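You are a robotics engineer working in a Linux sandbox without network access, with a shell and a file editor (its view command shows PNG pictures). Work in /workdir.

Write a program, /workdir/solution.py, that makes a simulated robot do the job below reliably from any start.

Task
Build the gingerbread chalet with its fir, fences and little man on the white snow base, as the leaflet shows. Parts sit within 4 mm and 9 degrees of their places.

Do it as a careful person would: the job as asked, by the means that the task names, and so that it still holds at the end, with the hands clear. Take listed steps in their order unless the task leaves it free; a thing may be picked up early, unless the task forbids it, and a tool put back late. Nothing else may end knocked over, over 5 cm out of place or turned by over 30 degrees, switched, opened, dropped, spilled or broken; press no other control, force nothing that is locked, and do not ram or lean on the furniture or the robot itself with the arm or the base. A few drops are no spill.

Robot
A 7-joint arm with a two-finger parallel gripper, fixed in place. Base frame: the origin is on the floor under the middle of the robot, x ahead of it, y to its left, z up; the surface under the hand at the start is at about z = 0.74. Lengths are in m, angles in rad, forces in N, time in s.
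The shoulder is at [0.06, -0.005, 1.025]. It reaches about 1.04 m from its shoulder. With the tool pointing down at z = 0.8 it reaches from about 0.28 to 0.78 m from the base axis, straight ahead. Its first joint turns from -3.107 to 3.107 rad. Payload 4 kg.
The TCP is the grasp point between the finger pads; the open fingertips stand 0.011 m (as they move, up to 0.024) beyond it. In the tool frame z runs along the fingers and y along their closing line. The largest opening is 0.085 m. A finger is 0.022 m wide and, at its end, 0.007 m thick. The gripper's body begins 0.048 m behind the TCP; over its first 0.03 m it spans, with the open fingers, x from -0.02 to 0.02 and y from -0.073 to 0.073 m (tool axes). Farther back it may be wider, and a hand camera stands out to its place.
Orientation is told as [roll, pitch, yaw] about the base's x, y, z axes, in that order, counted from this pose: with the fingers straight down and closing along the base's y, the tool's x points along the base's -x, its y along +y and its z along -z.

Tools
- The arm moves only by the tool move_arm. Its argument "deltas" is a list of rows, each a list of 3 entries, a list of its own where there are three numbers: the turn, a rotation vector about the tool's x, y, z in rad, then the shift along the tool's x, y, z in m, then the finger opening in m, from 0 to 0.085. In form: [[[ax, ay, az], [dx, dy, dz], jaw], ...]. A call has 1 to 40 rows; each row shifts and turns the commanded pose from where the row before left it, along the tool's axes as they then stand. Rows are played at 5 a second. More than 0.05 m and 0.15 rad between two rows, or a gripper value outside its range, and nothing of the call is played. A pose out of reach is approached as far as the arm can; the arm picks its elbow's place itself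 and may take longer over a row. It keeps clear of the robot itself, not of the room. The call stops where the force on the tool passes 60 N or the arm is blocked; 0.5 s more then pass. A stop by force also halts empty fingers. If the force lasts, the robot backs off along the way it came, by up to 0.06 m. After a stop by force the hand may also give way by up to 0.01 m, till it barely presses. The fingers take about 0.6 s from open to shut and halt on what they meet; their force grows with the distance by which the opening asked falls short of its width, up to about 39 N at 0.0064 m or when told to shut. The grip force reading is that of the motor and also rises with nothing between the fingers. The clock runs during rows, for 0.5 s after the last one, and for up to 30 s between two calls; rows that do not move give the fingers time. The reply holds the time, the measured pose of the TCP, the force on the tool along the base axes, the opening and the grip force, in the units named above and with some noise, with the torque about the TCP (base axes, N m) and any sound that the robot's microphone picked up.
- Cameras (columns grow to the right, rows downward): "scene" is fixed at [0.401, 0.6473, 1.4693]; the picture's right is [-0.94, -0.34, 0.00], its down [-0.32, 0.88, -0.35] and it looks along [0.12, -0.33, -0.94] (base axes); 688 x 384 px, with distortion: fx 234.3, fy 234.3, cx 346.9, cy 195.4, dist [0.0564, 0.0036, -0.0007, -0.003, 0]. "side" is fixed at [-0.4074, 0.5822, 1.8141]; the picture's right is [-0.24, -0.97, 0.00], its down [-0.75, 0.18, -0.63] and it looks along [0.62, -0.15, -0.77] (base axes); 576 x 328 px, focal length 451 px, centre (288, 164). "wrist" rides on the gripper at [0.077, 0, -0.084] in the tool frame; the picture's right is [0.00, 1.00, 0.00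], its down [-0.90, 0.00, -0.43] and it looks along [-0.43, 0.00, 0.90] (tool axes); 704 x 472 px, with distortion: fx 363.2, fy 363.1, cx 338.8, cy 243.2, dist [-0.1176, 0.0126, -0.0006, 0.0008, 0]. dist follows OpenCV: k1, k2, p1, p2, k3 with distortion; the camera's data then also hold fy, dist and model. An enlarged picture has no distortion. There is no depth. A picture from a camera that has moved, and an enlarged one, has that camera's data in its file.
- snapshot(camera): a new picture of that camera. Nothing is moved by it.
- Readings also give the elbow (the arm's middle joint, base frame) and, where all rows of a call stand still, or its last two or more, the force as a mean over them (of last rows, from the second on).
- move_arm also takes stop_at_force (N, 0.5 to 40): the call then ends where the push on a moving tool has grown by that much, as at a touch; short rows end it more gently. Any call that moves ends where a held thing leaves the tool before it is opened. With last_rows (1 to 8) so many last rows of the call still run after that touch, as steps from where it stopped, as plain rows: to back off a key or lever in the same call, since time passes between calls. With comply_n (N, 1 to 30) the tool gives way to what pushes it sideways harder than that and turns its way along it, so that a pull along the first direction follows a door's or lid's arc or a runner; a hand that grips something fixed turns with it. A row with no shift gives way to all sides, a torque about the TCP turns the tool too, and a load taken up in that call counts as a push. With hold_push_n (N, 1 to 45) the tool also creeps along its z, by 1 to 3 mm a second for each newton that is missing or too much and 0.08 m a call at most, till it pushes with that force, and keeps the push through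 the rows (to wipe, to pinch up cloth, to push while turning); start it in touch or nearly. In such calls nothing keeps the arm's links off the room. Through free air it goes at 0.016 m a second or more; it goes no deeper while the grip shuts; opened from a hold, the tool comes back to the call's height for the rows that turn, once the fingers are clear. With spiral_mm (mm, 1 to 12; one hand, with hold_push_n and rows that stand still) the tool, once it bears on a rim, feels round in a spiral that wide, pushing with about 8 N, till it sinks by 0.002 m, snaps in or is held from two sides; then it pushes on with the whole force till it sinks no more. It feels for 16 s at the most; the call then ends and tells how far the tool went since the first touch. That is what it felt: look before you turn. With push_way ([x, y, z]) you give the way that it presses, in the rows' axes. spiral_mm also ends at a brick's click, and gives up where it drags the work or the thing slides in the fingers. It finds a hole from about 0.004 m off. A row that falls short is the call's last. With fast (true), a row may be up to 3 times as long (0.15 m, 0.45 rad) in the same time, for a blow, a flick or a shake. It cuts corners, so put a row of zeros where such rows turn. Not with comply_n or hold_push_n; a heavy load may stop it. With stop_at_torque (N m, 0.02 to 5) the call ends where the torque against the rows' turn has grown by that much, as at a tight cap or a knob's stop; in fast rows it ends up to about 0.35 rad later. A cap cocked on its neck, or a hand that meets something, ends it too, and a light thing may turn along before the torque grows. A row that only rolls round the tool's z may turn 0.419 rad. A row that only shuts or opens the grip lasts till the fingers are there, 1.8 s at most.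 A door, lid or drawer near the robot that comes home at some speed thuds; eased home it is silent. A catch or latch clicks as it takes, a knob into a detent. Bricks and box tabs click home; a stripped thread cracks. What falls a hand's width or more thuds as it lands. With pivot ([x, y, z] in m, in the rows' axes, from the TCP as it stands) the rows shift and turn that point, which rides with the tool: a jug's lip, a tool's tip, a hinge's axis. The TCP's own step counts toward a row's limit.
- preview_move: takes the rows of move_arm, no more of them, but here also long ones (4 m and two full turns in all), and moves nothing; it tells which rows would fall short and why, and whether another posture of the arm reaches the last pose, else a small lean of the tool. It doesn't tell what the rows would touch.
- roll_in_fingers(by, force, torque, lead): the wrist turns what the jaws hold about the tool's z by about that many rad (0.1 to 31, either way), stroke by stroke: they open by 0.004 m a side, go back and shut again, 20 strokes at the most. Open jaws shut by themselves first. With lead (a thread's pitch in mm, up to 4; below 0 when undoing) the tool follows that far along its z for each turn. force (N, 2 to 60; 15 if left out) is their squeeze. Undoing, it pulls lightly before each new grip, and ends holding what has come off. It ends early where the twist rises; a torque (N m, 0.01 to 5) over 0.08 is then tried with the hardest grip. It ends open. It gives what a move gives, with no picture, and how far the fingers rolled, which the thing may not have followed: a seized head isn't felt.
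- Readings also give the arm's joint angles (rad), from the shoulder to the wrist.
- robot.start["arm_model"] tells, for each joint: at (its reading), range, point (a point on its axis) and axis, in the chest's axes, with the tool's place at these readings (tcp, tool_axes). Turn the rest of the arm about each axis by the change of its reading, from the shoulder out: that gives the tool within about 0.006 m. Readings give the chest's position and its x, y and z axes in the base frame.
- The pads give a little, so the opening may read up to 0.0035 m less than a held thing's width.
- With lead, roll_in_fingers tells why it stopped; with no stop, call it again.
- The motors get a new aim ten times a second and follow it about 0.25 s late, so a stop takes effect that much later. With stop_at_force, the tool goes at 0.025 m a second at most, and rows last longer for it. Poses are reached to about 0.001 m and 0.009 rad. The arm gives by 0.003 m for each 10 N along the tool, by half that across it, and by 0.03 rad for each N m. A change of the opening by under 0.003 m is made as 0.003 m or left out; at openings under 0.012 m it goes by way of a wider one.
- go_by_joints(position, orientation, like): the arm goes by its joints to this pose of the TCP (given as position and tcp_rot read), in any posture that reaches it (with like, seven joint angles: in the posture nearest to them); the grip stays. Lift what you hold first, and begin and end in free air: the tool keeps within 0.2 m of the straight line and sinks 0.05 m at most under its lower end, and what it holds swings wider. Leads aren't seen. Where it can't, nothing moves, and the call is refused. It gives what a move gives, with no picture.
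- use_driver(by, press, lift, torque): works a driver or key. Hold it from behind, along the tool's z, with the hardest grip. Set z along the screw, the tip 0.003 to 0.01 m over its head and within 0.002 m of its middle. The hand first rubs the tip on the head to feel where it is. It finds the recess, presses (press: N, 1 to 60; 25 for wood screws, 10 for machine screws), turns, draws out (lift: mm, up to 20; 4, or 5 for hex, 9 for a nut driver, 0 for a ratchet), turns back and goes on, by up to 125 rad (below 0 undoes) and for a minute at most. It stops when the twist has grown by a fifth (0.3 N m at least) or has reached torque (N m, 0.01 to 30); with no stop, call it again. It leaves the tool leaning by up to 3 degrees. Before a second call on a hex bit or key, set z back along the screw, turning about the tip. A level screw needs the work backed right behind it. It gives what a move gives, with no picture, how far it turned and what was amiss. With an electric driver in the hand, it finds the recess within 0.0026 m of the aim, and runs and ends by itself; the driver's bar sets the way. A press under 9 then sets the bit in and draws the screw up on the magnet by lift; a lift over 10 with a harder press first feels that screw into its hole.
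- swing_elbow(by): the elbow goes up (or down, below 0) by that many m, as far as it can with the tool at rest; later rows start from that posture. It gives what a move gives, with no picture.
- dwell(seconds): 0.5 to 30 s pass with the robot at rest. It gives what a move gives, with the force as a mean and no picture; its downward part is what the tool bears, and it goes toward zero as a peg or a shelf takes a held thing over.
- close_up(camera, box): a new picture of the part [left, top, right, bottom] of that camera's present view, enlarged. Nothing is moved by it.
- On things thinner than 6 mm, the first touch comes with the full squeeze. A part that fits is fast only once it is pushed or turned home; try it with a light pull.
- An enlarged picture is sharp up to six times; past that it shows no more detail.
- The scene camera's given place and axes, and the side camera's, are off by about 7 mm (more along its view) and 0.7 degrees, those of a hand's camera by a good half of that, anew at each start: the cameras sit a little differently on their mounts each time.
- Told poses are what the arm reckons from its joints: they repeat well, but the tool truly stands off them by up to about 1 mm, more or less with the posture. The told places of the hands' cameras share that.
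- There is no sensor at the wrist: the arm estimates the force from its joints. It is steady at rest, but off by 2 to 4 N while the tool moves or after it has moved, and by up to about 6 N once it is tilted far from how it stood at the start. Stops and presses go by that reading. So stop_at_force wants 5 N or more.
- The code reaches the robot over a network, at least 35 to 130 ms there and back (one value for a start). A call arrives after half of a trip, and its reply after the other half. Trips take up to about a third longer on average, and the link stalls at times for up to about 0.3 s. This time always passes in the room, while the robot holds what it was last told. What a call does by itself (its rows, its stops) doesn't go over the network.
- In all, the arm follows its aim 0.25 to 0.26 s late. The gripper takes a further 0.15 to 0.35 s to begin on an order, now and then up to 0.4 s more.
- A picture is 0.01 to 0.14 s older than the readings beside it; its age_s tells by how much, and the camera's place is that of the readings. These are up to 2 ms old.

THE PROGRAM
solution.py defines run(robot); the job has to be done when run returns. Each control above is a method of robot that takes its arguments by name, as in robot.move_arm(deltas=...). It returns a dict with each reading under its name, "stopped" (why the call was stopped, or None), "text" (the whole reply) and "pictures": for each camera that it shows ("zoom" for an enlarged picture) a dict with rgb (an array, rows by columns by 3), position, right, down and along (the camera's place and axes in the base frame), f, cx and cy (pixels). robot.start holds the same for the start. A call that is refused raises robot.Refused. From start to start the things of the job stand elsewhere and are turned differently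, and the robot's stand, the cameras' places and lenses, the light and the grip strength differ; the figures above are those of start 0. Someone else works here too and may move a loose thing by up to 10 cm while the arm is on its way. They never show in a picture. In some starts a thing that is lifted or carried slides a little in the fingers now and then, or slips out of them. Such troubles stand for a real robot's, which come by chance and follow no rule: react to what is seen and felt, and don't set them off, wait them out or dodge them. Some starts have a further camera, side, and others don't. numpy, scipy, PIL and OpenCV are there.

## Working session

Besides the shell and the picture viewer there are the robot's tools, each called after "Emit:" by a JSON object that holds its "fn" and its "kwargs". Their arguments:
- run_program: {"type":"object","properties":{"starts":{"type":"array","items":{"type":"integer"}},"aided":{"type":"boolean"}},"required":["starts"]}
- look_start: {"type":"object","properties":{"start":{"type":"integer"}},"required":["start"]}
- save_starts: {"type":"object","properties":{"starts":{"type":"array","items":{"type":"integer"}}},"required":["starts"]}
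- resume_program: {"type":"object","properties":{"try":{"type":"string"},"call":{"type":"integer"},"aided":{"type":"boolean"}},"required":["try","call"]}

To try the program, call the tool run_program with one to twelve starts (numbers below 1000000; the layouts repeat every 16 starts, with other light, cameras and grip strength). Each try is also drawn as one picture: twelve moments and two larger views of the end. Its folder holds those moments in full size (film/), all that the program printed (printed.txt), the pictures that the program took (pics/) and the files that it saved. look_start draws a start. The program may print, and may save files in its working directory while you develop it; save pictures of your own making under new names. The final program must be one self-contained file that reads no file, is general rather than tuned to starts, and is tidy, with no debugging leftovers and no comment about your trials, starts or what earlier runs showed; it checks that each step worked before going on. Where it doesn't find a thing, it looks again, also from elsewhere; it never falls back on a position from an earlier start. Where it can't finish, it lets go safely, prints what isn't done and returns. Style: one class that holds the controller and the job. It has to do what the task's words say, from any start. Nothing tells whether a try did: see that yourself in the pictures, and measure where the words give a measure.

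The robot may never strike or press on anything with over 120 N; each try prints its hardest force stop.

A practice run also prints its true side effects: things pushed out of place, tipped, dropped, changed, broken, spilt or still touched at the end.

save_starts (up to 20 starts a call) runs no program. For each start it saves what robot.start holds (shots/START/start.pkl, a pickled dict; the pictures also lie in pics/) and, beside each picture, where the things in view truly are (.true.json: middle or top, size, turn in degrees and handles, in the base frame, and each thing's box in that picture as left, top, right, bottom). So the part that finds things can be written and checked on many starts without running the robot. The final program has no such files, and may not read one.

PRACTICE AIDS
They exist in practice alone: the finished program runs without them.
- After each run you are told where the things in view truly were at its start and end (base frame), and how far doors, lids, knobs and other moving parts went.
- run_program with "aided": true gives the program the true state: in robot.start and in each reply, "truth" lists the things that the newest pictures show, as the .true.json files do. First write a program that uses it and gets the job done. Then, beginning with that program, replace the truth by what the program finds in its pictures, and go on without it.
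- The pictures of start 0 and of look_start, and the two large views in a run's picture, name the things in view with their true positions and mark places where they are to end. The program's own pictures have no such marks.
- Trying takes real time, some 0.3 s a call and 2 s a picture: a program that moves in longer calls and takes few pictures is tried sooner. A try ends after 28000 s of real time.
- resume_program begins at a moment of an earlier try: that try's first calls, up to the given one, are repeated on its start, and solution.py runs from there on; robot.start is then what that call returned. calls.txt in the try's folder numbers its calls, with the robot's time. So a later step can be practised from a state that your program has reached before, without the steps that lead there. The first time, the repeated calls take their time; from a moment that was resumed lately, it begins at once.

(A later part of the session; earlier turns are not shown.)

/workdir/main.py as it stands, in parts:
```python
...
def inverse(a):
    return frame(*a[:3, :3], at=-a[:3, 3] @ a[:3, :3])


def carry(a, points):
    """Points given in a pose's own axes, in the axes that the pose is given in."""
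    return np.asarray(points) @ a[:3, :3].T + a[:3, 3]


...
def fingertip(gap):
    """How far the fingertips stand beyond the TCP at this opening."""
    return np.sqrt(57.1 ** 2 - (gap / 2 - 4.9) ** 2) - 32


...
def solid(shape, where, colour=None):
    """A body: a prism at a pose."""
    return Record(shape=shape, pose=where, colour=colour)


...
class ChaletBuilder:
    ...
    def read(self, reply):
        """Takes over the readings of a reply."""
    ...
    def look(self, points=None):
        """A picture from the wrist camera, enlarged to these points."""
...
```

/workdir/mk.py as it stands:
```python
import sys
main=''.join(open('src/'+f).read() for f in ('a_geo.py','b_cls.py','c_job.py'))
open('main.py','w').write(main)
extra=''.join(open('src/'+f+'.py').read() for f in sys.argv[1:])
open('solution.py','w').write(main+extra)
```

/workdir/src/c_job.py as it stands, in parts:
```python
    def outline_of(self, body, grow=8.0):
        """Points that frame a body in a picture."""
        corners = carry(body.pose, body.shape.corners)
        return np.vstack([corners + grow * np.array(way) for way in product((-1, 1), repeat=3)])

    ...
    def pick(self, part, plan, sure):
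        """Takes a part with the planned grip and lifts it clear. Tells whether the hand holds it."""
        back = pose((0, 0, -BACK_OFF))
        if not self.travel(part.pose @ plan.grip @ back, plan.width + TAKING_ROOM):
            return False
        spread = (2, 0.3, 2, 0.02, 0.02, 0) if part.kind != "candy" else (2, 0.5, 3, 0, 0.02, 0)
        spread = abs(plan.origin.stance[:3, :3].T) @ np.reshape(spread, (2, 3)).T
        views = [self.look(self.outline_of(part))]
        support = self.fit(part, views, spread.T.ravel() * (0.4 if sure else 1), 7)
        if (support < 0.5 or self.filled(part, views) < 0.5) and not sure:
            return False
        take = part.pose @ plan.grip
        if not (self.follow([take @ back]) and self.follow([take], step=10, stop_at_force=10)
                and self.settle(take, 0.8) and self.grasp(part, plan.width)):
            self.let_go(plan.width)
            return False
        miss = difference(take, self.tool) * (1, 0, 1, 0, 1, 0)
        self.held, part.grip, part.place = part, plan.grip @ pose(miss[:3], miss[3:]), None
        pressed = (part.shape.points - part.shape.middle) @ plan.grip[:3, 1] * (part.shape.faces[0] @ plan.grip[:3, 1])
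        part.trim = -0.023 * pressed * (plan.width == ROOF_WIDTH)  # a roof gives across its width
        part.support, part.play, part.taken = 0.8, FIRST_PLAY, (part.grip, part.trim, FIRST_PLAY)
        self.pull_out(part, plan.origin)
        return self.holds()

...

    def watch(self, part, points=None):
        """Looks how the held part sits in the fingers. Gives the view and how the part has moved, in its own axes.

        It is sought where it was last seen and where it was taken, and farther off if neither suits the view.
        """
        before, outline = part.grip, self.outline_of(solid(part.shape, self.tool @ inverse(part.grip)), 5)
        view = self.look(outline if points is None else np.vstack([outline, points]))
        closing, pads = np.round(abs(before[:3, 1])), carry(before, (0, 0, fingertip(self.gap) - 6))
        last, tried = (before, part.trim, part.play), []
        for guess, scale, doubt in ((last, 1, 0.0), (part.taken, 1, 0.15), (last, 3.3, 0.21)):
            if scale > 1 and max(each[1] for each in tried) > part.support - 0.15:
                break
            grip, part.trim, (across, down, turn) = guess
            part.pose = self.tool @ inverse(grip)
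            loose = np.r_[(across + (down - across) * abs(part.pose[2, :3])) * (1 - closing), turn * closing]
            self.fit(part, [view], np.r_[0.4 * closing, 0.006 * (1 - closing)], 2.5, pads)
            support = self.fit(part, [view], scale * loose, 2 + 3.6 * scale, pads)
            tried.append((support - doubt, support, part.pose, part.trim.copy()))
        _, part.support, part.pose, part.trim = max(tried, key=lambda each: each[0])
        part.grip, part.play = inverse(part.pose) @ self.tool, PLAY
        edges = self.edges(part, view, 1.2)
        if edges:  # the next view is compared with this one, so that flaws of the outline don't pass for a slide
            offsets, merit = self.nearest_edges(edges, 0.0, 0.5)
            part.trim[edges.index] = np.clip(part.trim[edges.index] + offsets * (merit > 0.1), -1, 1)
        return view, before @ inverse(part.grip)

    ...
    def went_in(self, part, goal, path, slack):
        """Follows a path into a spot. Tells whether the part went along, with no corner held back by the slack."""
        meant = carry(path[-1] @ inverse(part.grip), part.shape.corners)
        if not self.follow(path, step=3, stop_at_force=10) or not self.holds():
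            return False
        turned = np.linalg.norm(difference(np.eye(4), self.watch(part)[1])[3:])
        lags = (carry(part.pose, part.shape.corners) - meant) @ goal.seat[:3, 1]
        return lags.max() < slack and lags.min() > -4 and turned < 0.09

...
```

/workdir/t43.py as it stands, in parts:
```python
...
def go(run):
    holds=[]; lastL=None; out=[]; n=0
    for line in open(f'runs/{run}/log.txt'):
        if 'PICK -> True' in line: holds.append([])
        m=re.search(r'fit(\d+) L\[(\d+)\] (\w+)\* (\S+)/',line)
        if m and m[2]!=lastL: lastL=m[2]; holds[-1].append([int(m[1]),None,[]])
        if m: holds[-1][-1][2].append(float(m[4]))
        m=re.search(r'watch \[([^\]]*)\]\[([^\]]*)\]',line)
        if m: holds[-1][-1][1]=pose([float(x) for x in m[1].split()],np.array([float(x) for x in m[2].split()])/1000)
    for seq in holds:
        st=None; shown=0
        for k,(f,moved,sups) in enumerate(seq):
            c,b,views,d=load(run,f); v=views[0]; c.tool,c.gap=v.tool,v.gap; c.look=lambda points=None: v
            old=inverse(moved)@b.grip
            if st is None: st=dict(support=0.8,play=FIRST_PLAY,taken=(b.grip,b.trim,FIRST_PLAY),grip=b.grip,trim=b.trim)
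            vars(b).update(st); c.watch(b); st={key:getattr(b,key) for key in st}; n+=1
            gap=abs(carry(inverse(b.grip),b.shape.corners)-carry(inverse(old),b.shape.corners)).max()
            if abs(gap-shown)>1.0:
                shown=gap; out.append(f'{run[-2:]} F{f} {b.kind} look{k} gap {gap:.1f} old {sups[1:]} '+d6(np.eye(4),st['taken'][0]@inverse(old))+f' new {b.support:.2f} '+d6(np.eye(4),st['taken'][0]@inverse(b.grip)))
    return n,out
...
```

```bash
cd /workdir; sed -n 1,300p src/b_cls.py
```

```text
# ----------------------------------------------------------------------------------- the job

class ChaletBuilder:
    """Looks, plans and moves: takes the parts from their stands and builds the chalet."""

    def __init__(self, robot):
        self.robot = robot
        self.read(robot.start)
        self.aim, self.jaw = self.tool, min(self.gap, WIDEST)
        self.wrist = self.view_of(robot.start["pictures"]["wrist"])
        self.mount = inverse(self.tool) @ self.wrist.pose
        model, chest = robot.start["arm_model"], 1000 * np.array(robot.start["chest position"])
        self.arm = Record(rest=np.array(model["at"]), limits=np.array(model["range"]),
                          points=1000 * np.array(model["point"]) + chest, axes=unit(np.array(model["axis"])),
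                          tool=frame(*model["tool_axes"], at=1000 * np.array(model["tcp"]) + chest))
        self.table = solid(TABLE, np.eye(4), "marble")
        self.board = self.base = self.held = None
        self.adrift, self.base_moved, self.balance = True, False, np.ones(3)
        self.rails, self.parts = [], []
        self.random = np.random.default_rng(0)

    # ------------------------------------------------------------------------------ the arm

    def read(self, reply):
        """Takes over the readings of a reply."""
        turn = Rotation.from_euler("xyz", reply["tcp_rot"]).as_matrix() @ TOOL_DOWN
        self.tool = frame(*turn.T, at=1000 * np.array(reply["position"]))
        self.gap, self.squeeze = 1000 * reply["finger_gap"], reply["finger_force"]
        self.joints = np.array(reply["joint angles"])
        self.force = np.array(reply["ft_force"])
        self.stopped = reply.get("stopped")

    def chain(self, joints):
        """The tool's pose and each joint's point and axis at these joint angles."""
        arm, total, points, axes = self.arm, np.eye(4), [], []
        for point, axis, angle in zip(arm.points, arm.axes, joints - arm.rest):
            points.append(carry(total, point))
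            axes.append(total[:3, :3] @ axis)
            step = pose(turn=axis * angle)
            step[:3, 3] = point - step[:3, :3] @ point
            total = total @ step
        return total @ arm.tool, np.array(points), np.array(axes)

    def posture(self, tool):
        """Joint angles, elbow up, that reach this pose with some room to spare, or None."""
        wrist = tool[:3, 3] - 310 * tool[:3, 2] - self.arm.points[1]
        if np.linalg.norm(wrist) > 733:
            return None
        bearing, heading = np.arctan2(wrist[1], wrist[0]), np.arctan2(-tool[0, 1], tool[1, 1])
        joints = np.array([bearing, 0.6, 0, 1.3, 0, 1.2, (heading - bearing) % (2 * np.pi) - np.pi])
        free = [0, 1, 3, 4, 5, 6]
        for _ in range(30):
            now, points, axes = self.chain(joints)
            error = np.r_[tool[:3, 3] - now[:3, 3], 300 * now[:3, :3] @ difference(now, tool)[3:]]
            if np.linalg.norm(error) < 0.3:
                joints[6] = (joints[6] + np.pi) % (2 * np.pi) - np.pi
                room = np.minimum(joints - self.arm.limits[:, 0], self.arm.limits[:, 1] - joints)
                return joints if room.min() > 0.08 and joints[5] > 0.15 else None
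            slope = np.r_[np.cross(axes, now[:3, 3] - points).T, 300 * axes.T][:, free]
            step = slope.T @ np.linalg.solve(slope @ slope.T + 10 * np.eye(6), error)
            joints[free] += step * min(1, 0.5 / abs(step).max())
        return None

    def follow(self, path, jaw=None, step=35.0, rest=0, **options):
        """Moves through the poses in straight lines. Tells whether it got to the end without a stop."""
        self.jaw = self.jaw if jaw is None else min(jaw, WIDEST)
        rows = []
        for target in path:
            start, whole = self.aim, difference(self.aim, target)
            count = int(max(np.linalg.norm(whole[:3]) / step, np.linalg.norm(whole[3:]) / 0.13)) + 1
            for k in range(count):
                ahead = between(start, target, (k + 1) / count)
                change, self.aim = difference(self.aim, ahead), ahead
                rows.append([change[3:].tolist(), (change[:3] / 1000).tolist(), self.jaw / 1000])
        rows += [[[0, 0, 0], [0, 0, 0], self.jaw / 1000]] * rest
        for first in range(0, len(rows), 40):
            try:
                self.read(self.robot.move_arm(deltas=rows[first:first + 40], **options))
            except self.robot.Refused:
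                self.stopped = "refused"
            if self.stopped:
                break
        miss = difference(self.aim, self.tool)
        arrived = not self.stopped and np.linalg.norm(miss[:3]) < 4 and np.linalg.norm(miss[3:]) < 0.03
        if not arrived:
            self.aim, self.adrift = self.tool, True
        return arrived

    def set_jaw(self, jaw):
        self.follow([], jaw, rest=1)

    def settle(self, target, within):
        """Corrects the aim at a pose while the tool reads farther off it than allowed."""
        for _ in range(4):
            miss = self.tool[:3, 3] - target[:3, 3]
            if np.abs(miss).max() <= within:
                break
            self.aim = shifted(self.aim, 0.7 * miss)
            if not self.follow([target]):
                return False
        return True

    def load(self, tool, gap=None):
        """The bodies that move with the tool at this pose."""
        bodies = hand(tool, self.gap if gap is None else gap)
        if self.held:
            bodies.append(solid(self.held.shape, tool @ inverse(self.held.grip)))
        return bodies

    def aloft(self, tool, height):
        """The pose over this one at which all of the load is above the height, drawn in till it is in reach."""
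        lowest = min(carry(body.pose, body.shape.corners)[:, 2].min() for body in self.load(tool, 0))
        tool = shifted(tool, UP * max(0.0, height - lowest))
        inward = unit((self.arm.points[1] - tool[:3, 3]) * (1, 1, 0))
        for pull in range(0, 120, 10):
            joints = self.posture(shifted(tool, inward * pull))
            if joints is not None:
                return shifted(tool, inward * pull), joints
        return tool, None

    def travel(self, target, jaw=None):
        """Goes to a pose: straight if it is near and the way is free, else from above. Tells whether it got there."""
        near, things = difference(self.aim, target), self.obstacles()
        if np.linalg.norm(near[:3]) < 150 and np.linalg.norm(near[3:]) < 0.4 and not self.adrift:
            gaps = (self.gap, self.gap if jaw is None else jaw)
            if all(clearance(self.load(between(self.aim, target, share), gap), things) > 8
                   for share in np.linspace(0.1, 1, 7) for gap in gaps):
                return self.follow([target], jaw)
        return self.cross(target, jaw) and self.follow([target], step=25, stop_at_force=25)

    def cross(self, target, jaw=None):
        """Goes over the top of all things to a pose above the target. Tells whether it got there."""
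        things = self.obstacles()
        top = max([TABLE_HEIGHT + 120] + [carry(part.pose, part.shape.corners)[:, 2].max()
                                           for part in self.parts if part is not self.held])
        for extra in (25, 50, 80, 120, 170):
            (start, first), (end, last) = self.aloft(self.aim, top + extra), self.aloft(target, top + extra)
            if last is None:
                return False
            first = self.joints.copy() if first is None else first
            first[6] += 2 * np.pi * round((self.joints[6] - first[6]) / (2 * np.pi))
            count = int(np.abs(last - first).max() / 0.12) + 2
            arch = [self.chain(first + (last - first) * k / count)[0] for k in range(1, count)]
            if all(clearance(self.load(tool), things, 20) >= 15 for tool in arch[::2]):
                break
        if not self.follow([start], step=25):
            return False
        if self.adrift:
            self.straighten(start, first)
        if not self.follow(arch + [end], jaw) and self.stopped:
            return False
        self.straighten(end, last if self.adrift else self.joints)
        return not self.adrift

    def straighten(self, tool, joints):
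        """Takes up a pose in the posture nearest to these joint angles, or else to the present ones.

        The aim is then known exactly again.
        """
        angles = Rotation.from_matrix(tool[:3, :3] @ TOOL_DOWN).as_euler("xyz")
        for like in (joints, self.joints):
            try:
                self.read(self.robot.go_by_joints(position=(tool[:3, 3] / 1000).tolist(),
                                                  orientation=angles.tolist(), like=like.tolist()))
            except self.robot.Refused:
                continue
            self.aim, self.adrift = (self.tool, True) if self.stopped else (tool, False)
            return

    def withdraw(self):
        """Takes the open hand well above everything."""
        self.follow([self.aloft(self.aim, TABLE_HEIGHT + 280)[0]], step=25)
        self.set_jaw(WIDEST)

    # ---------------------------------------------------------------------------- the scene

    def scene(self):
        """All bodies that a camera may see, as far as they are known."""
        bodies = [self.table] + [body for body in (self.board, self.base) if body] + self.rails
        if self.base:
            bodies.append(solid(SLOT_FLOOR, self.base.pose, "slot"))
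        return bodies + [part for part in self.parts if not part.lost]

    def obstacles(self, without=None):
        """All that the hand and its load must keep clear of."""
        bodies = [body for body in self.scene() if body is not without and body is not self.held]
        return bodies + ([solid(LEAFLET_ROOM, self.board.pose @ SIDEWAYS)] if self.board else [])

    def over_ground(self, body, poses):
        """How high a body would hover over the table, the board or the base at each of these poses."""
        corners = body.shape.corners @ poses[..., :3, :3].swapaxes(-1, -2) + poses[..., None, :3, 3]
        ground = np.full(corners.shape[:-1], TABLE_HEIGHT)
        for slab in (self.board, self.base):
            if slab is not body:
                over = (abs(carry(inverse(slab.pose), corners)) < slab.shape.high)[..., :2].all(-1)
                ground[over] = slab.pose[2, 3]
        return (corners[..., 2] - ground).min(-1)

    def relocate(self, body, where):
        """Gives a body a new pose; the parts built on the base go with it."""
        if body is self.base:
            motion = where @ inverse(body.pose)
            for part in self.parts:
                if part.place is not None:
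                    part.pose = motion @ part.pose
        body.pose = where

    def lay_out(self):
        """Expects each part in its stand on the board."""
        self.rails, self.parts = [], []
        for kind, colour, stands, _ in STEPS:
            shape = SHAPES[kind]
            for x, y in stands:
                stand = self.board.pose @ pose((x, y, 0))
                if kind == "candy":
                    cradle = prism([rectangle(10, 24)], 0, 12, spacing=5)
                    self.rails += [solid(cradle, stand @ pose((side, 0, 0)), "rail") for side in (-35, 35)]
                    stand = stand @ pose((0, 0, 14.5), (0, 0, np.pi / 2))
                else:
                    foot = 2 * shape.corners[shape.corners[:, 1] < 1, 0].max()
                    rail = prism([rectangle(min(foot, 104), 8)], 0, RAIL_HEIGHT, spacing=5)
                    self.rails += [solid(rail, stand @ pose((0, side * (shape.high[2] + 4.5), 0)), "rail")
                                   for side in (-1, 1)]
                self.parts.append(Record(kind=kind, shape=shape, colour=colour, stand=stand @ UPRIGHT,
                                         pose=stand @ UPRIGHT, grip=None, support=0, place=None, lost=False))

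    # -------------------------------------------------------------------------------- seeing

    @staticmethod
    def view_of(picture, where=None):
        """A picture with its camera's data, at the told pose or at the one given."""
        if where is None:
            where = frame(picture["right"], picture["down"], picture["along"], 1000 * np.array(picture["position"]))
            where[:3, :3] = Rotation.from_matrix(where[:3, :3]).as_matrix()
        rgb = np.asarray(picture["rgb"], np.float32)
        return Record(pose=where, focal=picture["f"], centre=np.array([picture["cx"], picture["cy"]]) - 0.5,
                      bend=picture.get("dist", (0, 0)), size=np.array(rgb.shape[1::-1]), hand=[],
                      light=cv2.GaussianBlur(rgb, (0, 0), 0.7) + 12)

    def look(self, points=None):
        """A picture from the wrist camera, enlarged to these points."""
        self.wrist.pose = self.tool @ self.mount
        low, high = np.zeros(2), self.wrist.size - 1.0
        if points is not None:
            pixels = project(self.wrist, points)
            half = np.maximum(np.ptp(np.clip(pixels, low, high), axis=0) / 2 + 10, high / 10)
            middle = (np.clip(pixels, low, high).min(0) + np.clip(pixels, low, high).max(0)) / 2
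            low, high = np.maximum(middle - half, low), np.minimum(middle + half, high)
        reply = self.robot.close_up(camera="wrist", box=[int(v) for v in (*low, *high)])
        view = self.view_of(reply["pictures"]["zoom"], self.wrist.pose)
        view.tool, view.hand = self.tool, hand(self.tool, self.gap, whole=False)
        return view

    def outline(self, body, view):
        """The points of a body's outline that a view shows, each with the step in colour to be expected there.

        Of a held part, which is seen edge on, the corners within the outline count as well.
        """
        shape, turn, eye, held = body.shape, body.pose[:3, :3], view.pose[:3, 3], body is self.held
        points = carry(body.pose, shape.points)
        rays = unit(points - eye)
        side, cap = (normals @ turn.T for normals in shape.faces)
        border = np.where(shape.hole_rim, dot(cap, rays) < 0, dot(side, rays) * dot(cap, rays) < 0)
        mark = shape.radius > 0
        corner = (shape.along[:, 2] > 0.5) & (dot(side, cap) < 0.8) & ~mark & held
        crease = corner & (dot(side, rays) < 0)
        along = shape.along @ turn.T
        outward = np.cross(along, rays)
        mark &= (shape.radius < 1) | (abs(unit(outward) @ turn[:, 2]) < 0.8)
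        index = np.flatnonzero((border | crease | mark) & in_picture(view, project(view, points), 6)
                               & (np.linalg.norm(outward, axis=1) > 0.2))
        points, along, outward, side, cap, rim, border, corner, mark = (
            each[index] for each in (points, along, unit(outward), side, cap, shape.hole_rim, border, corner, mark))
        outward[dot(outward, side + cap * ~rim[:, None]) < 0] *= -1
        points += outward * shape.radius[index, None]
        depth = np.linalg.norm(points - eye, axis=1)

        others = [other for other in self.scene() if other is not body]
        bodies = [body] + others + view.hand
        probes = unit(np.vstack([points + outward * by for by in (-0.8, 0.05, 1.0)]) - eye)
        which, far = (found.reshape(3, -1) for found in first_hits(bodies, eye, probes))
        behind = which[2]
        if held:  # it may stand higher in a slot than is thought, and show more
            sunk = [solid(other.shape, shifted(other.pose, -4.5 * UP)) for other in others]
            which, far = (found.reshape(3, -1) for found in first_hits([body] + sunk + view.hand, eye, probes))
        colours = np.array([other.colour or body.colour for other in bodies])
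        tones = np.array([COLOURS[colour] for colour in colours]) + 12.0
        own = np.where(mark[:, None], shape.tone[index], tones[0])
        contrast = 2 * (own - tones[behind]) / (own + tones[behind])
        weights = contrast - np.where(mark & (behind == 0), 0.5, 0.93)[:, None] * contrast.mean(1, keepdims=True)
        keep = ((which[0] == 0) | mark) & (far[1] > depth - 1) & (corner | contrast.any(1))
        keep &= (far[2] > depth - 1) | (corner | mark) & (which[2] == 0)
        if body.colour == "cream":  # it takes on the colour of its surroundings, so any edge may be its own
            weights[~mark] = 0
        elif body.colour == "candy":  # all that its red and white share is that they are no more green than blue
            weights = np.outer(contrast[:, 2] - contrast[:, 1], (0, -1, 1))
        elif body.colour == "chocolate":  # its dark outline is lost over a slot and against the gable
            keep &= mark | (colours[behind] != "ginger") & (not held or (keep & mark).sum() < 20)
        rounding = np.clip(dot(outward, side + cap) / (1 + dot(side, cap)) - 1, 0, 0.38)
        inset = shape.bevel * rounding * (border & ~rim) - (body.trim[index] if held else 0)
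```

```bash
cd /workdir; sed -n 300,600p src/b_cls.py
```

```text
        inset = shape.bevel * rounding * (border & ~rim) - (body.trim[index] if held else 0)
        expected = (dot(weights, contrast) * np.where(mark, 0.65, 1))[keep]
        return Record(index=index[keep], points=(points - outward * inset[:, None])[keep], along=along[keep],
                      outward=outward[keep], depth=depth[keep], weights=weights[keep], expected=expected,
                      trust=np.clip(expected / 0.4, 0.4, 1))

    def edges(self, body, view, reach):
        """A body's outline in a view, and how well the picture's edges beside each of its points suit it."""
        edges = self.outline(body, view)
        if not len(edges.points):
            return None
        blur = max(1.2 * np.median(edges.depth) / view.focal, reach / 14, 0.12)
        offsets, pitch = np.linspace(-reach - 3 * blur, reach + 3 * blur, 121, retstep=True)
        line = edges.points[:, None] + offsets[:, None] * edges.outward[:, None]
        light = sum(sample(view.light, project(view, line + by * edges.along[:, None])) for by in (-0.6, 0, 0.6))
        width = blur / pitch
        sides = np.clip(np.arange(121) + np.rint([[-2.5 * width], [2.5 * width]]).astype(int), 0, 120)
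        inner, outer = gaussian_filter1d(light, width / 2, axis=1)[:, sides].swapaxes(0, 1)
        change = -5.8 * width * gaussian_filter1d(light, width, axis=1, order=1) / (inner + outer)
        plain = np.linalg.norm(change - 0.6 * change.mean(2, keepdims=True), axis=2) / 0.17
        if body.colour == "cream":  # what is on the inner side of its edges is warmer than snow or a slot
            plain *= inner @ (self.balance * (1, 0, -1.04)) > 0
        expected = np.maximum(edges.expected, 0.03)[:, None]
        edges.strength = strength = np.where(expected > 0.03, dot(change, edges.weights[:, None]) / expected, plain)
        before, after = np.roll(strength, 1, 1), np.roll(strength, -1, 1)
        peaks = (strength > 0.25) & (strength >= before) & (strength > after)
        bend = np.where(peaks, 2 * strength - before - after, 1.0)
        edges.offsets = offsets + peaks * (after - before) / (2 * bend) * pitch
        edges.peaks = peaks * np.minimum(strength / 0.6, 1)
        edges.pitch, edges.blur = np.full((len(line), 1), pitch), np.full((len(line), 1), blur)
        return edges

    @staticmethod
    def nearest_edges(edges, expected, slack):
        """For each point of an outline, the offset and the merit of the edge that suits an expected offset best."""
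        merit = edges.peaks * np.exp(-0.5 * ((edges.offsets - expected) / slack) ** 2)
        best = np.arange(len(merit)), merit.argmax(1)
        return edges.offsets[best], merit[best]

    def scatter(self, shape, count):
        """Points at random within a shape."""
        points = self.random.uniform(shape.low, shape.high, (4 * count, 3))
        return points[covers(shape, points)][:count]

    def filled(self, body, views):
        """How much of where the views should show a body has its colour, and not that of what lies behind it."""
        points, votes = carry(body.pose, self.scatter(body.shape, 300)), []
        for view in views:
            others = [other for other in self.scene() if other is not body]
            eye, pixels = view.pose[:3, 3], project(view, points)
            rays, tints = unit(points - eye), tint([COLOURS[other.colour] for other in others + [body]])
            tints *= (0, 1, 0) if body.colour == "candy" else 1
            behind = tints[first_hits(others, eye, rays)[0]]
            seen = tint(sample(view.light, pixels[None])[0] * self.balance - 12)
            keep = (first_hits([body] + others + view.hand, eye, rays)[0] == 0) & in_picture(view, pixels)
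            keep &= np.linalg.norm(behind - tints[-1], axis=1) > 0.25
            votes += list(dot(seen - (behind + tints[-1]) / 2, tints[-1] - behind)[keep] > 0)
        return np.mean(votes) if len(votes) > 25 else 1.0

    def fit(self, body, views, spread, reach, pivot=(0, 0, 0)):
        """Moves a body till its outline lies on the views' edges; gives the share of the outline that does.

        The spread tells how far off it may be along and about its own axes, the reach how far its edges may be.
        """
        spread, expected, support = np.maximum(spread, 1e-5), body.pose @ pose(pivot), 0.0
        for stage, span in enumerate([reach] + [span for span in (4.0, 2.0, 1.2) if span < reach]):
            found = [edges for edges in (self.edges(body, view, span) for view in views) if edges]
            if sum(len(edges.points) for edges in found) < 8:
                return 0.0
            edges = Record(**{name: np.concatenate([vars(e)[name] for e in found]) for name in vars(found[0])})
            axes = body.pose @ pose(pivot)
            outward, arms = edges.outward @ axes[:3, :3], carry(inverse(axes), edges.points)
            slope, telling = (np.c_[way, np.cross(arms, way)] for way in (outward, outward * (abs(outward) > 0.3)))
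            trusted = telling.T * edges.trust
            leverage = dot(trusted.T @ np.linalg.inv(trusted @ telling + np.diag(0.3 / spread ** 2)), telling)
            say = np.clip(leverage, 1e-4, 0.15)
            drift, step = difference(expected, axes), np.zeros(6)
            if stage == 0:
                step = spread * self.best_guess(edges.strength, slope * spread / edges.pitch, say)
            for slack in np.geomspace(span / 4, max(span / 10, 0.15), 6):
                slack = np.maximum(slack, 0.7 * edges.blur)
                offsets, merit = self.nearest_edges(edges, (slope @ step)[:, None], slack)
                weighted = trusted * merit / np.maximum(0.3, 1.4 * edges.blur[:, 0]) ** 2
                step = np.linalg.solve(weighted @ slope + np.diag(spread ** -2.0),
                                       weighted @ offsets - drift / spread ** 2)
            self.relocate(body, axes @ pose(step[:3], step[3:]) @ inverse(pose(pivot)))
            close = abs(edges.offsets - (slope @ step)[:, None]) < np.maximum(0.45, 1.2 * edges.blur)
            support = np.average((close * edges.peaks).any(1), weights=say)
        return support

    def best_guess(self, strength, slope, say):
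        """Tries motions at random and gives the one that puts the outline's points on the strongest edges."""
        merit, best = gaussian_filter1d(np.clip(strength, 0, 0.8), 2.0, axis=1), np.zeros(6)
        for kept in (0.0, 0.4, 0.6, 0.7):
            guesses = self.random.normal(size=(1500, 6)) * self.random.uniform(0.2, 1.4, (1500, 1))
            guesses = np.vstack([best, np.where(self.random.random(guesses.shape) < kept, best, guesses)])
            columns = np.clip(np.rint(60 + guesses @ slope.T).astype(int), 0, 120)
            best = guesses[np.argmax(merit[np.arange(len(slope)), columns] @ say / say.sum()
                                     - 0.007 * dot(guesses, guesses))]
        return best

    def likeness(self, body, view):
        """A coarse chart of where a view shows a body's colour and nothing known has it, and the points it shows."""
        pixels = np.dstack(np.meshgrid(*(np.arange(0, size, CHART_STEP) for size in view.size)))
        local = np.c_[((pixels - view.centre) / view.focal).reshape(-1, 2), np.ones(pixels[..., 0].size)]
        eye, rays = view.pose[:3, 3], unit(local @ view.pose[:3, :3].T)
        others = [other for other in self.obstacles(body) if other.shape is not SLOT_FLOOR] + view.hand
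        which, far = first_hits(others, eye, rays)
        image = np.uint8(np.clip(view.light[::CHART_STEP, ::CHART_STEP] * self.balance - 12, 0, 255))
        radius = max(body.shape.high - body.shape.low) * view.focal / np.median(far) / CHART_STEP
        seen, around = tint(image), tint(cv2.medianBlur(image, 2 * int(min(1.3 * radius, 100)) + 1))
        own = tint([RED, WHITE] if body.colour == "candy" else COLOURS[body.colour])
        unlike, chart = np.linalg.norm(seen[:, None] - own, axis=2).min(1), np.zeros(len(rays), np.float32)
        for k, other in enumerate(others):
            here = which == k
            if other.colour and here.any():
                usual = np.median(seen[here], axis=0) if here.mean() > 0.1 else tint(COLOURS[other.colour])
                strange = np.minimum(*(np.linalg.norm(seen[here] - each, axis=1) for each in (usual, around[here])))
                chart[here] = np.clip((np.minimum(strange, 0.4) - unlike[here]) / 0.2, -1, 1)
        points = eye + rays * np.minimum(far, 3000)[:, None]
        return chart.reshape(pixels.shape[:2]), points.reshape(*pixels.shape[:2], 3)

    def blotches(self, body, views, way):
        """Points on and round the board at which the views show a body's colour: plain ones near a way come first."""
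        found = []
        for view in views:
            chart, points = self.likeness(body, view)
            offsets = carry(inverse(self.board.pose), points)
            on_table = (offsets[..., 1] > -175) & (abs(offsets) < (500, 250, 200)).all(2)
            merit = cv2.GaussianBlur(np.maximum(chart, 0) * on_table, (0, 0), 2.5)
            peaks = (merit == cv2.dilate(merit, np.ones((15, 15)))) & (merit > 0.05)
            for strength, point in zip(merit[peaks], points[peaks]):
                aside = np.linalg.norm((way - point)[:, :2], axis=1).min()
                found.append((strength / (1 + (aside / 70) ** 2), point))
        return [point for _, point in sorted(found, key=lambda each: -each[0])]

    def likely_poses(self, body, views, seeds, spread):
        """Moves each seed pose till the body would cover what has its colour in the views. The best come first."""
        shape, charts = body.shape, [self.likeness(body, view)[0] for view in views]
        points, size = self.scatter(shape, 120) - shape.middle, shape.high - shape.low
        seeds = np.array(seeds) @ pose(shape.middle)
        for scale in np.geomspace(1, 0.07, 36):
            steps = self.random.normal(size=(30, 6)) * (self.random.random((30, 6)) < 0.6) * spread * scale
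            trials = seeds[:, None] @ np.array([np.eye(4)] + [pose(step[:3], step[3:]) for step in steps])
            turns, places = trials[..., :3, :3], trials[..., :3, 3]
            height = self.over_ground(body, trials @ pose(-shape.middle))
            places[..., 2] += np.clip(height, 0, RAIL_HEIGHT) - height
            cloud, merit = points @ turns.swapaxes(-1, -2) + places[..., None, :], 0.0
            for view, chart in zip(views, charts):
                sight = np.einsum("...ji,...j->...i", turns, places - view.pose[:3, 3])
                area = abs(sight) @ (1 / size) / np.linalg.norm(sight, axis=-1) ** 3
                votes = sample(chart, project(view, cloud).reshape(-1, len(points), 2) / CHART_STEP)
                merit = merit + area * votes.mean(1).reshape(area.shape)
            seeds = trials[np.arange(len(seeds)), merit.argmax(1)]
        return seeds[np.argsort(-merit.max(1))] @ pose(-shape.middle)

    @staticmethod
    def from_above(view, image, height, corner, size, cell):
        """An image of a view as a map of the level plane at this height, and where the map is in the view."""
        x, y = np.meshgrid(corner[0] + cell * np.arange(size[0]), corner[1] + cell * np.arange(size[1]))
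        points = np.dstack([x, y, np.full(x.shape, height)])
        pixels = project(view, points)
        return sample(image, pixels), in_picture(view, pixels) & (carry(inverse(view.pose), points)[..., 2] > 50)

    @staticmethod
    def match(chart, corner, cell, layers, headings):
        """The best place and heading on a map for a pattern of weighted outlines: (merit, x, y, heading)."""
        radius = int(max(np.hypot(*np.vstack(loops).T).max() for loops, _ in layers) / cell) + 2
        best = (-np.inf,)
        for heading in headings:
            pattern = np.zeros((2 * radius + 1,) * 2, np.float32)
            for loops, weight in layers:
                mask = np.zeros(pattern.shape, np.uint8)
                turned = [np.array(loop) @ pose(turn=(0, 0, heading))[:2, :2].T for loop in loops]
                cv2.fillPoly(mask, [np.int32(16 * (loop / cell + radius)) for loop in turned], 255, cv2.LINE_AA, 4)
                pattern += weight * (mask / mask.sum(dtype=np.float32))
            merit = cv2.filter2D(np.float32(chart), -1, pattern, borderType=cv2.BORDER_CONSTANT)
            _, top, _, (column, row) = cv2.minMaxLoc(merit)
            best = max(best, (top, corner[0] + cell * column, corner[1] + cell * row, heading))
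        return best

    def spot_base(self, view):
        """Where a view shows the base's pattern of dark slots in white: (merit, pose)."""
        corner, cell, height = (100, -700), 4.0, TABLE_HEIGHT + BOARD_THICKNESS + BASE_THICKNESS
        red, seen = self.from_above(view, np.log(view.light[..., 0]), height, corner, (225, 375), cell)
        around = cv2.morphologyEx(red, cv2.MORPH_CLOSE, np.ones((7, 7), np.uint8))
        chart = np.clip(around - red, 0, 1) * seen
        merit, x, y, heading = self.match(chart, corner, cell, ((BASE.loops[1:], 1), (BASE.loops, -2)),
                                          np.radians(np.arange(0, 360, 4)))
        return merit, pose((x, y, height), (0, 0, heading))

    def spot_board(self, views):
        """Where the views show the tan board round the base, its back away from the robot."""
        corner, cell, total, count = self.base.pose[:2, 3] - 600, 4.0, 0, 1e-6
        height = self.base.pose[2, 3] - BASE_THICKNESS
        for view in views:
            tan = np.log(view.light[..., 0] / view.light[..., 2])
            white = np.median(sample(tan, project(view, carry(self.base.pose, SLOT_FLOOR.points))[None]))
            chart, seen = self.from_above(view, np.clip((tan - white) / 0.15 - 1.5, -1, 1), height,
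                                          corner, (300, 300), cell)
            total, count = total + chart * seen, count + seen
        rims = [rectangle(780 + grow, 300 + grow) for grow in (-60, 0, 50)]
        _, x, y, heading = self.match(total / count, corner, cell, ((rims[:2], 1), (rims[1:], -1)),
                                      np.radians(np.arange(0, 180, 1.0)))
        if np.dot((x, y), (-np.sin(heading), np.cos(heading))) < 0:
            heading += np.pi
        return pose((x, y, height), (0, 0, heading))

    def vantage(self, point, distance, heading=0.0, lean=0.0):
        """A free tool pose from which the camera looks at a point, or None.

        The heading counts from the camera's being on the hand's far side, the lean from looking straight down.
        """
        bearing = np.arctan2(point[1], point[0])
        for turn, further in product((0, 0.4, -0.4, 0.8, -0.8, 1.3, -1.3), (0, 50)):
            camera = pose(point, (0, 0, bearing + heading + turn + np.pi / 2)) @ pose(turn=(np.pi + lean, 0, 0))
            tool = camera @ pose((0, 0, -distance - further), (0, 0, np.pi)) @ inverse(self.mount)
            if self.posture(tool) is not None and clearance(self.load(tool, WIDEST), self.obstacles(), 20) >= 20:
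                return tool
        return None

    def look_at(self, point, distance, heading=0.0, lean=0.0, points=None):
        """Goes to where the camera sees a point and takes a picture; None where it can't get there."""
        tool = self.vantage(point, distance, heading, lean)
        if tool is None or not self.travel(tool, None if self.held else WIDEST):
            return None
        return self.look(points)

    def survey(self):
        """Finds the base and the board, and how the wrist camera sits on its mount. Tells whether it did."""
        views = [self.view_of(picture) for picture in self.robot.start["pictures"].values()]
        spotted = sorted((self.spot_base(view) for view in views), key=lambda found: -found[0])
        points = [where[:3, 3] for _, where in spotted]
        points += [np.array([x, y, points[0][2]]) for x, y in arc(0, 0, 520, -50, 50, 3)]
        self.withdraw()
        for point in points:
            view = self.look_at(point, 420)
            if view:
                self.base = solid(BASE, self.spot_base(view)[1], "snow")
                if self.fit(self.base, [view], (5, 5, 9, 0.004, 0.004, 0.04), 14) > 0.5:
                    break
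        else:
            return False
        snow = project(view, carry(self.base.pose, SLOT_FLOOR.points))
        self.balance = (np.array(COLOURS["snow"]) + 12) / np.median(sample(view.light, snow[None])[0], axis=0)
        views = [view, views[0]]
        self.board = solid(BOARD, self.spot_board(views), "board")
        self.lay_out()
        self.calibrate()
        for heading, lean in ((0, 0), (1.4, 0.25), (-1.4, 0.25)):
            self.board.pose = self.spot_board(views)
            ends = [self.look_at(carry(self.board.pose, (x, -10, 0)), 340, heading, lean) for x in (250, -250)]
            ends = [view for view in ends if view]
            found = self.fit(self.board, ends, (8, 8, 0.3, 0, 0, 0.02), 25) > 0.4
            self.lay_out()
            if found:
                return True
            views += ends
        return False

    def find_base(self):
        """Finds the base after it has been moved. Tells whether it did."""
        before = self.base.pose
        seeds = [shifted(before, (x, y, 0)) for x, y in product((-60, 0, 60), repeat=2)]
        for heading, lean in ((0, 0), (1.4, 0.25), (-1.4, 0.25)):
            view = self.look_at(before[:3, 3], 400, heading, lean)
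            if view:
                self.relocate(self.base, self.likely_poses(self.base, [view], seeds, (25, 25, 0, 0, 0, 0.15))[0])
                if self.fit(self.base, [view], (5, 5, 0.3, 0, 0, 0.04), 14) > 0.5:
                    self.base_moved = False
                    return True
                self.relocate(self.base, before)
        return False

    def calibrate(self):
        """Sees the base from several sides and finds the camera's mount that makes the views agree."""
        sights = []
        for heading, lean in ((-1.5, -0.1), (-1.5, 0.55), (0, 0.55), (0, -0.1), (1.5, -0.1), (1.5, 0.55)):
            view = self.look_at(self.base.pose[:3, 3], 235, heading, lean, carry(self.base.pose, BASE.corners))
            if view and self.fit(self.base, [view], (7, 7, 5, 0.01, 0.01, 0.015), 16) > 0.5:
                sights.append((view.tool, inverse(view.pose) @ self.base.pose))
        mount, base = self.mount, self.base.pose
        heading = np.arctan2(base[1, 0], base[0, 0])

        def poses(x):
            return mount @ pose(x[:3], x[3:6] / 200), pose(base[:3, 3] + x[6:9], (0, 0, heading + x[9] / 200))

        def misses(x):
            trial, where = poses(x)
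            return np.concatenate([difference(where, tool @ trial @ seen) * (1, 1, 1, 150, 150, 150)
                                   for tool, seen in sights] + [x[:3] / 12, x[3:6] / 5, x[6:] / 100])

        self.mount, self.base.pose = poses(least_squares(misses, np.zeros(10), loss="soft_l1", f_scale=0.6).x)
```

```bash
cd /workdir; python3 - <<'E'
p='src/c_job.py'; s=open(p).read()
old=s[s.index("    def watch(self, part, points=None):"):s.index("            grip, part.trim, (across, down, turn) = guess")]
new='''    def watch(self, part, points=None):
        """Looks how the held part sits in the fingers. Gives the view and how the part has moved, in its own axes.

        It is sought where it was last seen, where it was taken unless it has met a gate since, and farther off if
        neither suits the view.
        """
        before, outline = part.grip, self.outline_of(solid(part.shape, self.tool @ inverse(part.grip)), 5)
        view = self.look(outline if points is None else np.vstack([outline, points]))
        closing, pads = np.round(abs(before[:3, 1])), carry(before, (0, 0, fingertip(self.gap) - 6))
        last, tried = (before, part.trim, part.play), []
        for guess, scale, doubt in ((last, 1, 0.0), (part.as_taken, 1, 0.15), (last, 3.3, 0.21)):
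            if guess is None or scale > 1 and max(each[1] for each in tried) > part.support - 0.15:
                continue
'''
s=s.replace(old,new)
s=s.replace("part.support, part.play, part.taken = ","part.support, part.play, part.as_taken = ")
s=s.replace('''        meant = carry(path[-1] @ inverse(part.grip), part.shape.corners)
''','''        meant, part.as_taken = carry(path[-1] @ inverse(part.grip), part.shape.corners), None
''')
open(p,'w').write(s)
t=open('t43.py').read()
t=t.replace("vars(b).update(st); c.watch(b)","st['as_taken']=st['taken'] if k<3 else None; vars(b).update(st); c.watch(b)")
open('t43.py','w').write(t)
E
python3 mk.py dev; grep -n "as_taken" main.py; OMP_NUM_THREADS=1 python3 t43.py 046_start 044_start 2>&1 | cut -c1-190
```

```text
1311:        part.support, part.play, part.as_taken = 0.8, FIRST_PLAY, (part.grip, part.trim, FIRST_PLAY)
1336:        for guess, scale, doubt in ((last, 1, 0.0), (part.as_taken, 1, 0.15), (last, 3.3, 0.21)):
1410:        meant, part.as_taken = carry(path[-1] @ inverse(part.grip), part.shape.corners), None
1904 looks
65 F13 gable look1 gap 1.2 old [0.63, 0.9] [-0.59 0.28 -0.08][3 2 -7] new 0.63 [0.57 -0.00 -0.08][4 2 4]
65 F54 wall look4 gap 1.7 old [0.73, 0.93] [-0.24 0.16 -0.20][-4 4 -26] new 0.93 [1.30 -0.90 -0.17][-4 4 -8]
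65 F74 wall look3 gap 1.8 old [0.45, 0.93] [-1.47 5.86 0.31][1 -1 13] new 0.72 [0.33 4.26 0.18][2 -1 16]
66 F16 gable look2 gap 1.9 old [0.57, 0.66] [0.18 -0.20 0.25][1 1 2] new 0.73 [-1.68 0.68 0.09][3 2 -14]
67 F18 gable look2 gap 1.6 old [0.61] [1.86 0.09 -0.43][4 1 7] new 0.87 [0.33 0.50 0.58][-2 8 -6]
67 F102 roof look0 gap 6.1 old [0.5, 0.75] [-5.27 0.00 0.28][3 2 13] new 0.87 [-5.75 0.68 0.28][3 2 -70]
67 F106 roof look1 gap 8.8 old [0.12, 0.38] [-3.44 -0.19 0.27][3 2 56] new 0.88 [0.46 0.01 0.22][3 3 -5]
67 F141 roof look13 gap 6.9 old [0.24] [-3.31 -0.18 0.34][4 3 53] new 0.50 [3.48 0.09 0.37][2 4 68]
67 F233 roof look0 gap 6.7 old [0.5, 0.63] [0.65 -0.00 0.25][3 1 -4] new 0.87 [-5.93 0.73 0.26][3 1 -72]
67 F237 roof look1 gap 0.3 old [0.86] [0.47 0.00 0.26][3 2 -7] new 0.88 [0.43 0.02 0.17][2 4 -6]
68 F112 roof look2 gap 1.6 old [0.58, 0.92] [0.47 -0.14 0.07][-2 1 20] new 1.00 [0.49 -0.86 0.08][-2 1 8]
48 F131 roof look2 gap 1.6 old [0.68, 0.65] [1.44 -1.10 1.25][-2 -15 7] new 0.84 [0.60 -0.50 -0.11][-2 -13 6]
51 F134 roof look2 gap 1.0 old [0.69, 0.68] [0.71 0.05 -2.30][8 -28 5] new 0.74 [0.29 0.39 -2.21][7 -29 -6]
57 F115 roof look1 gap 1.5 old [0.32] [-0.23 -0.00 0.13][-1 -3 -1] new 0.90 [-1.60 0.00 -0.08][-1 2 1]
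```

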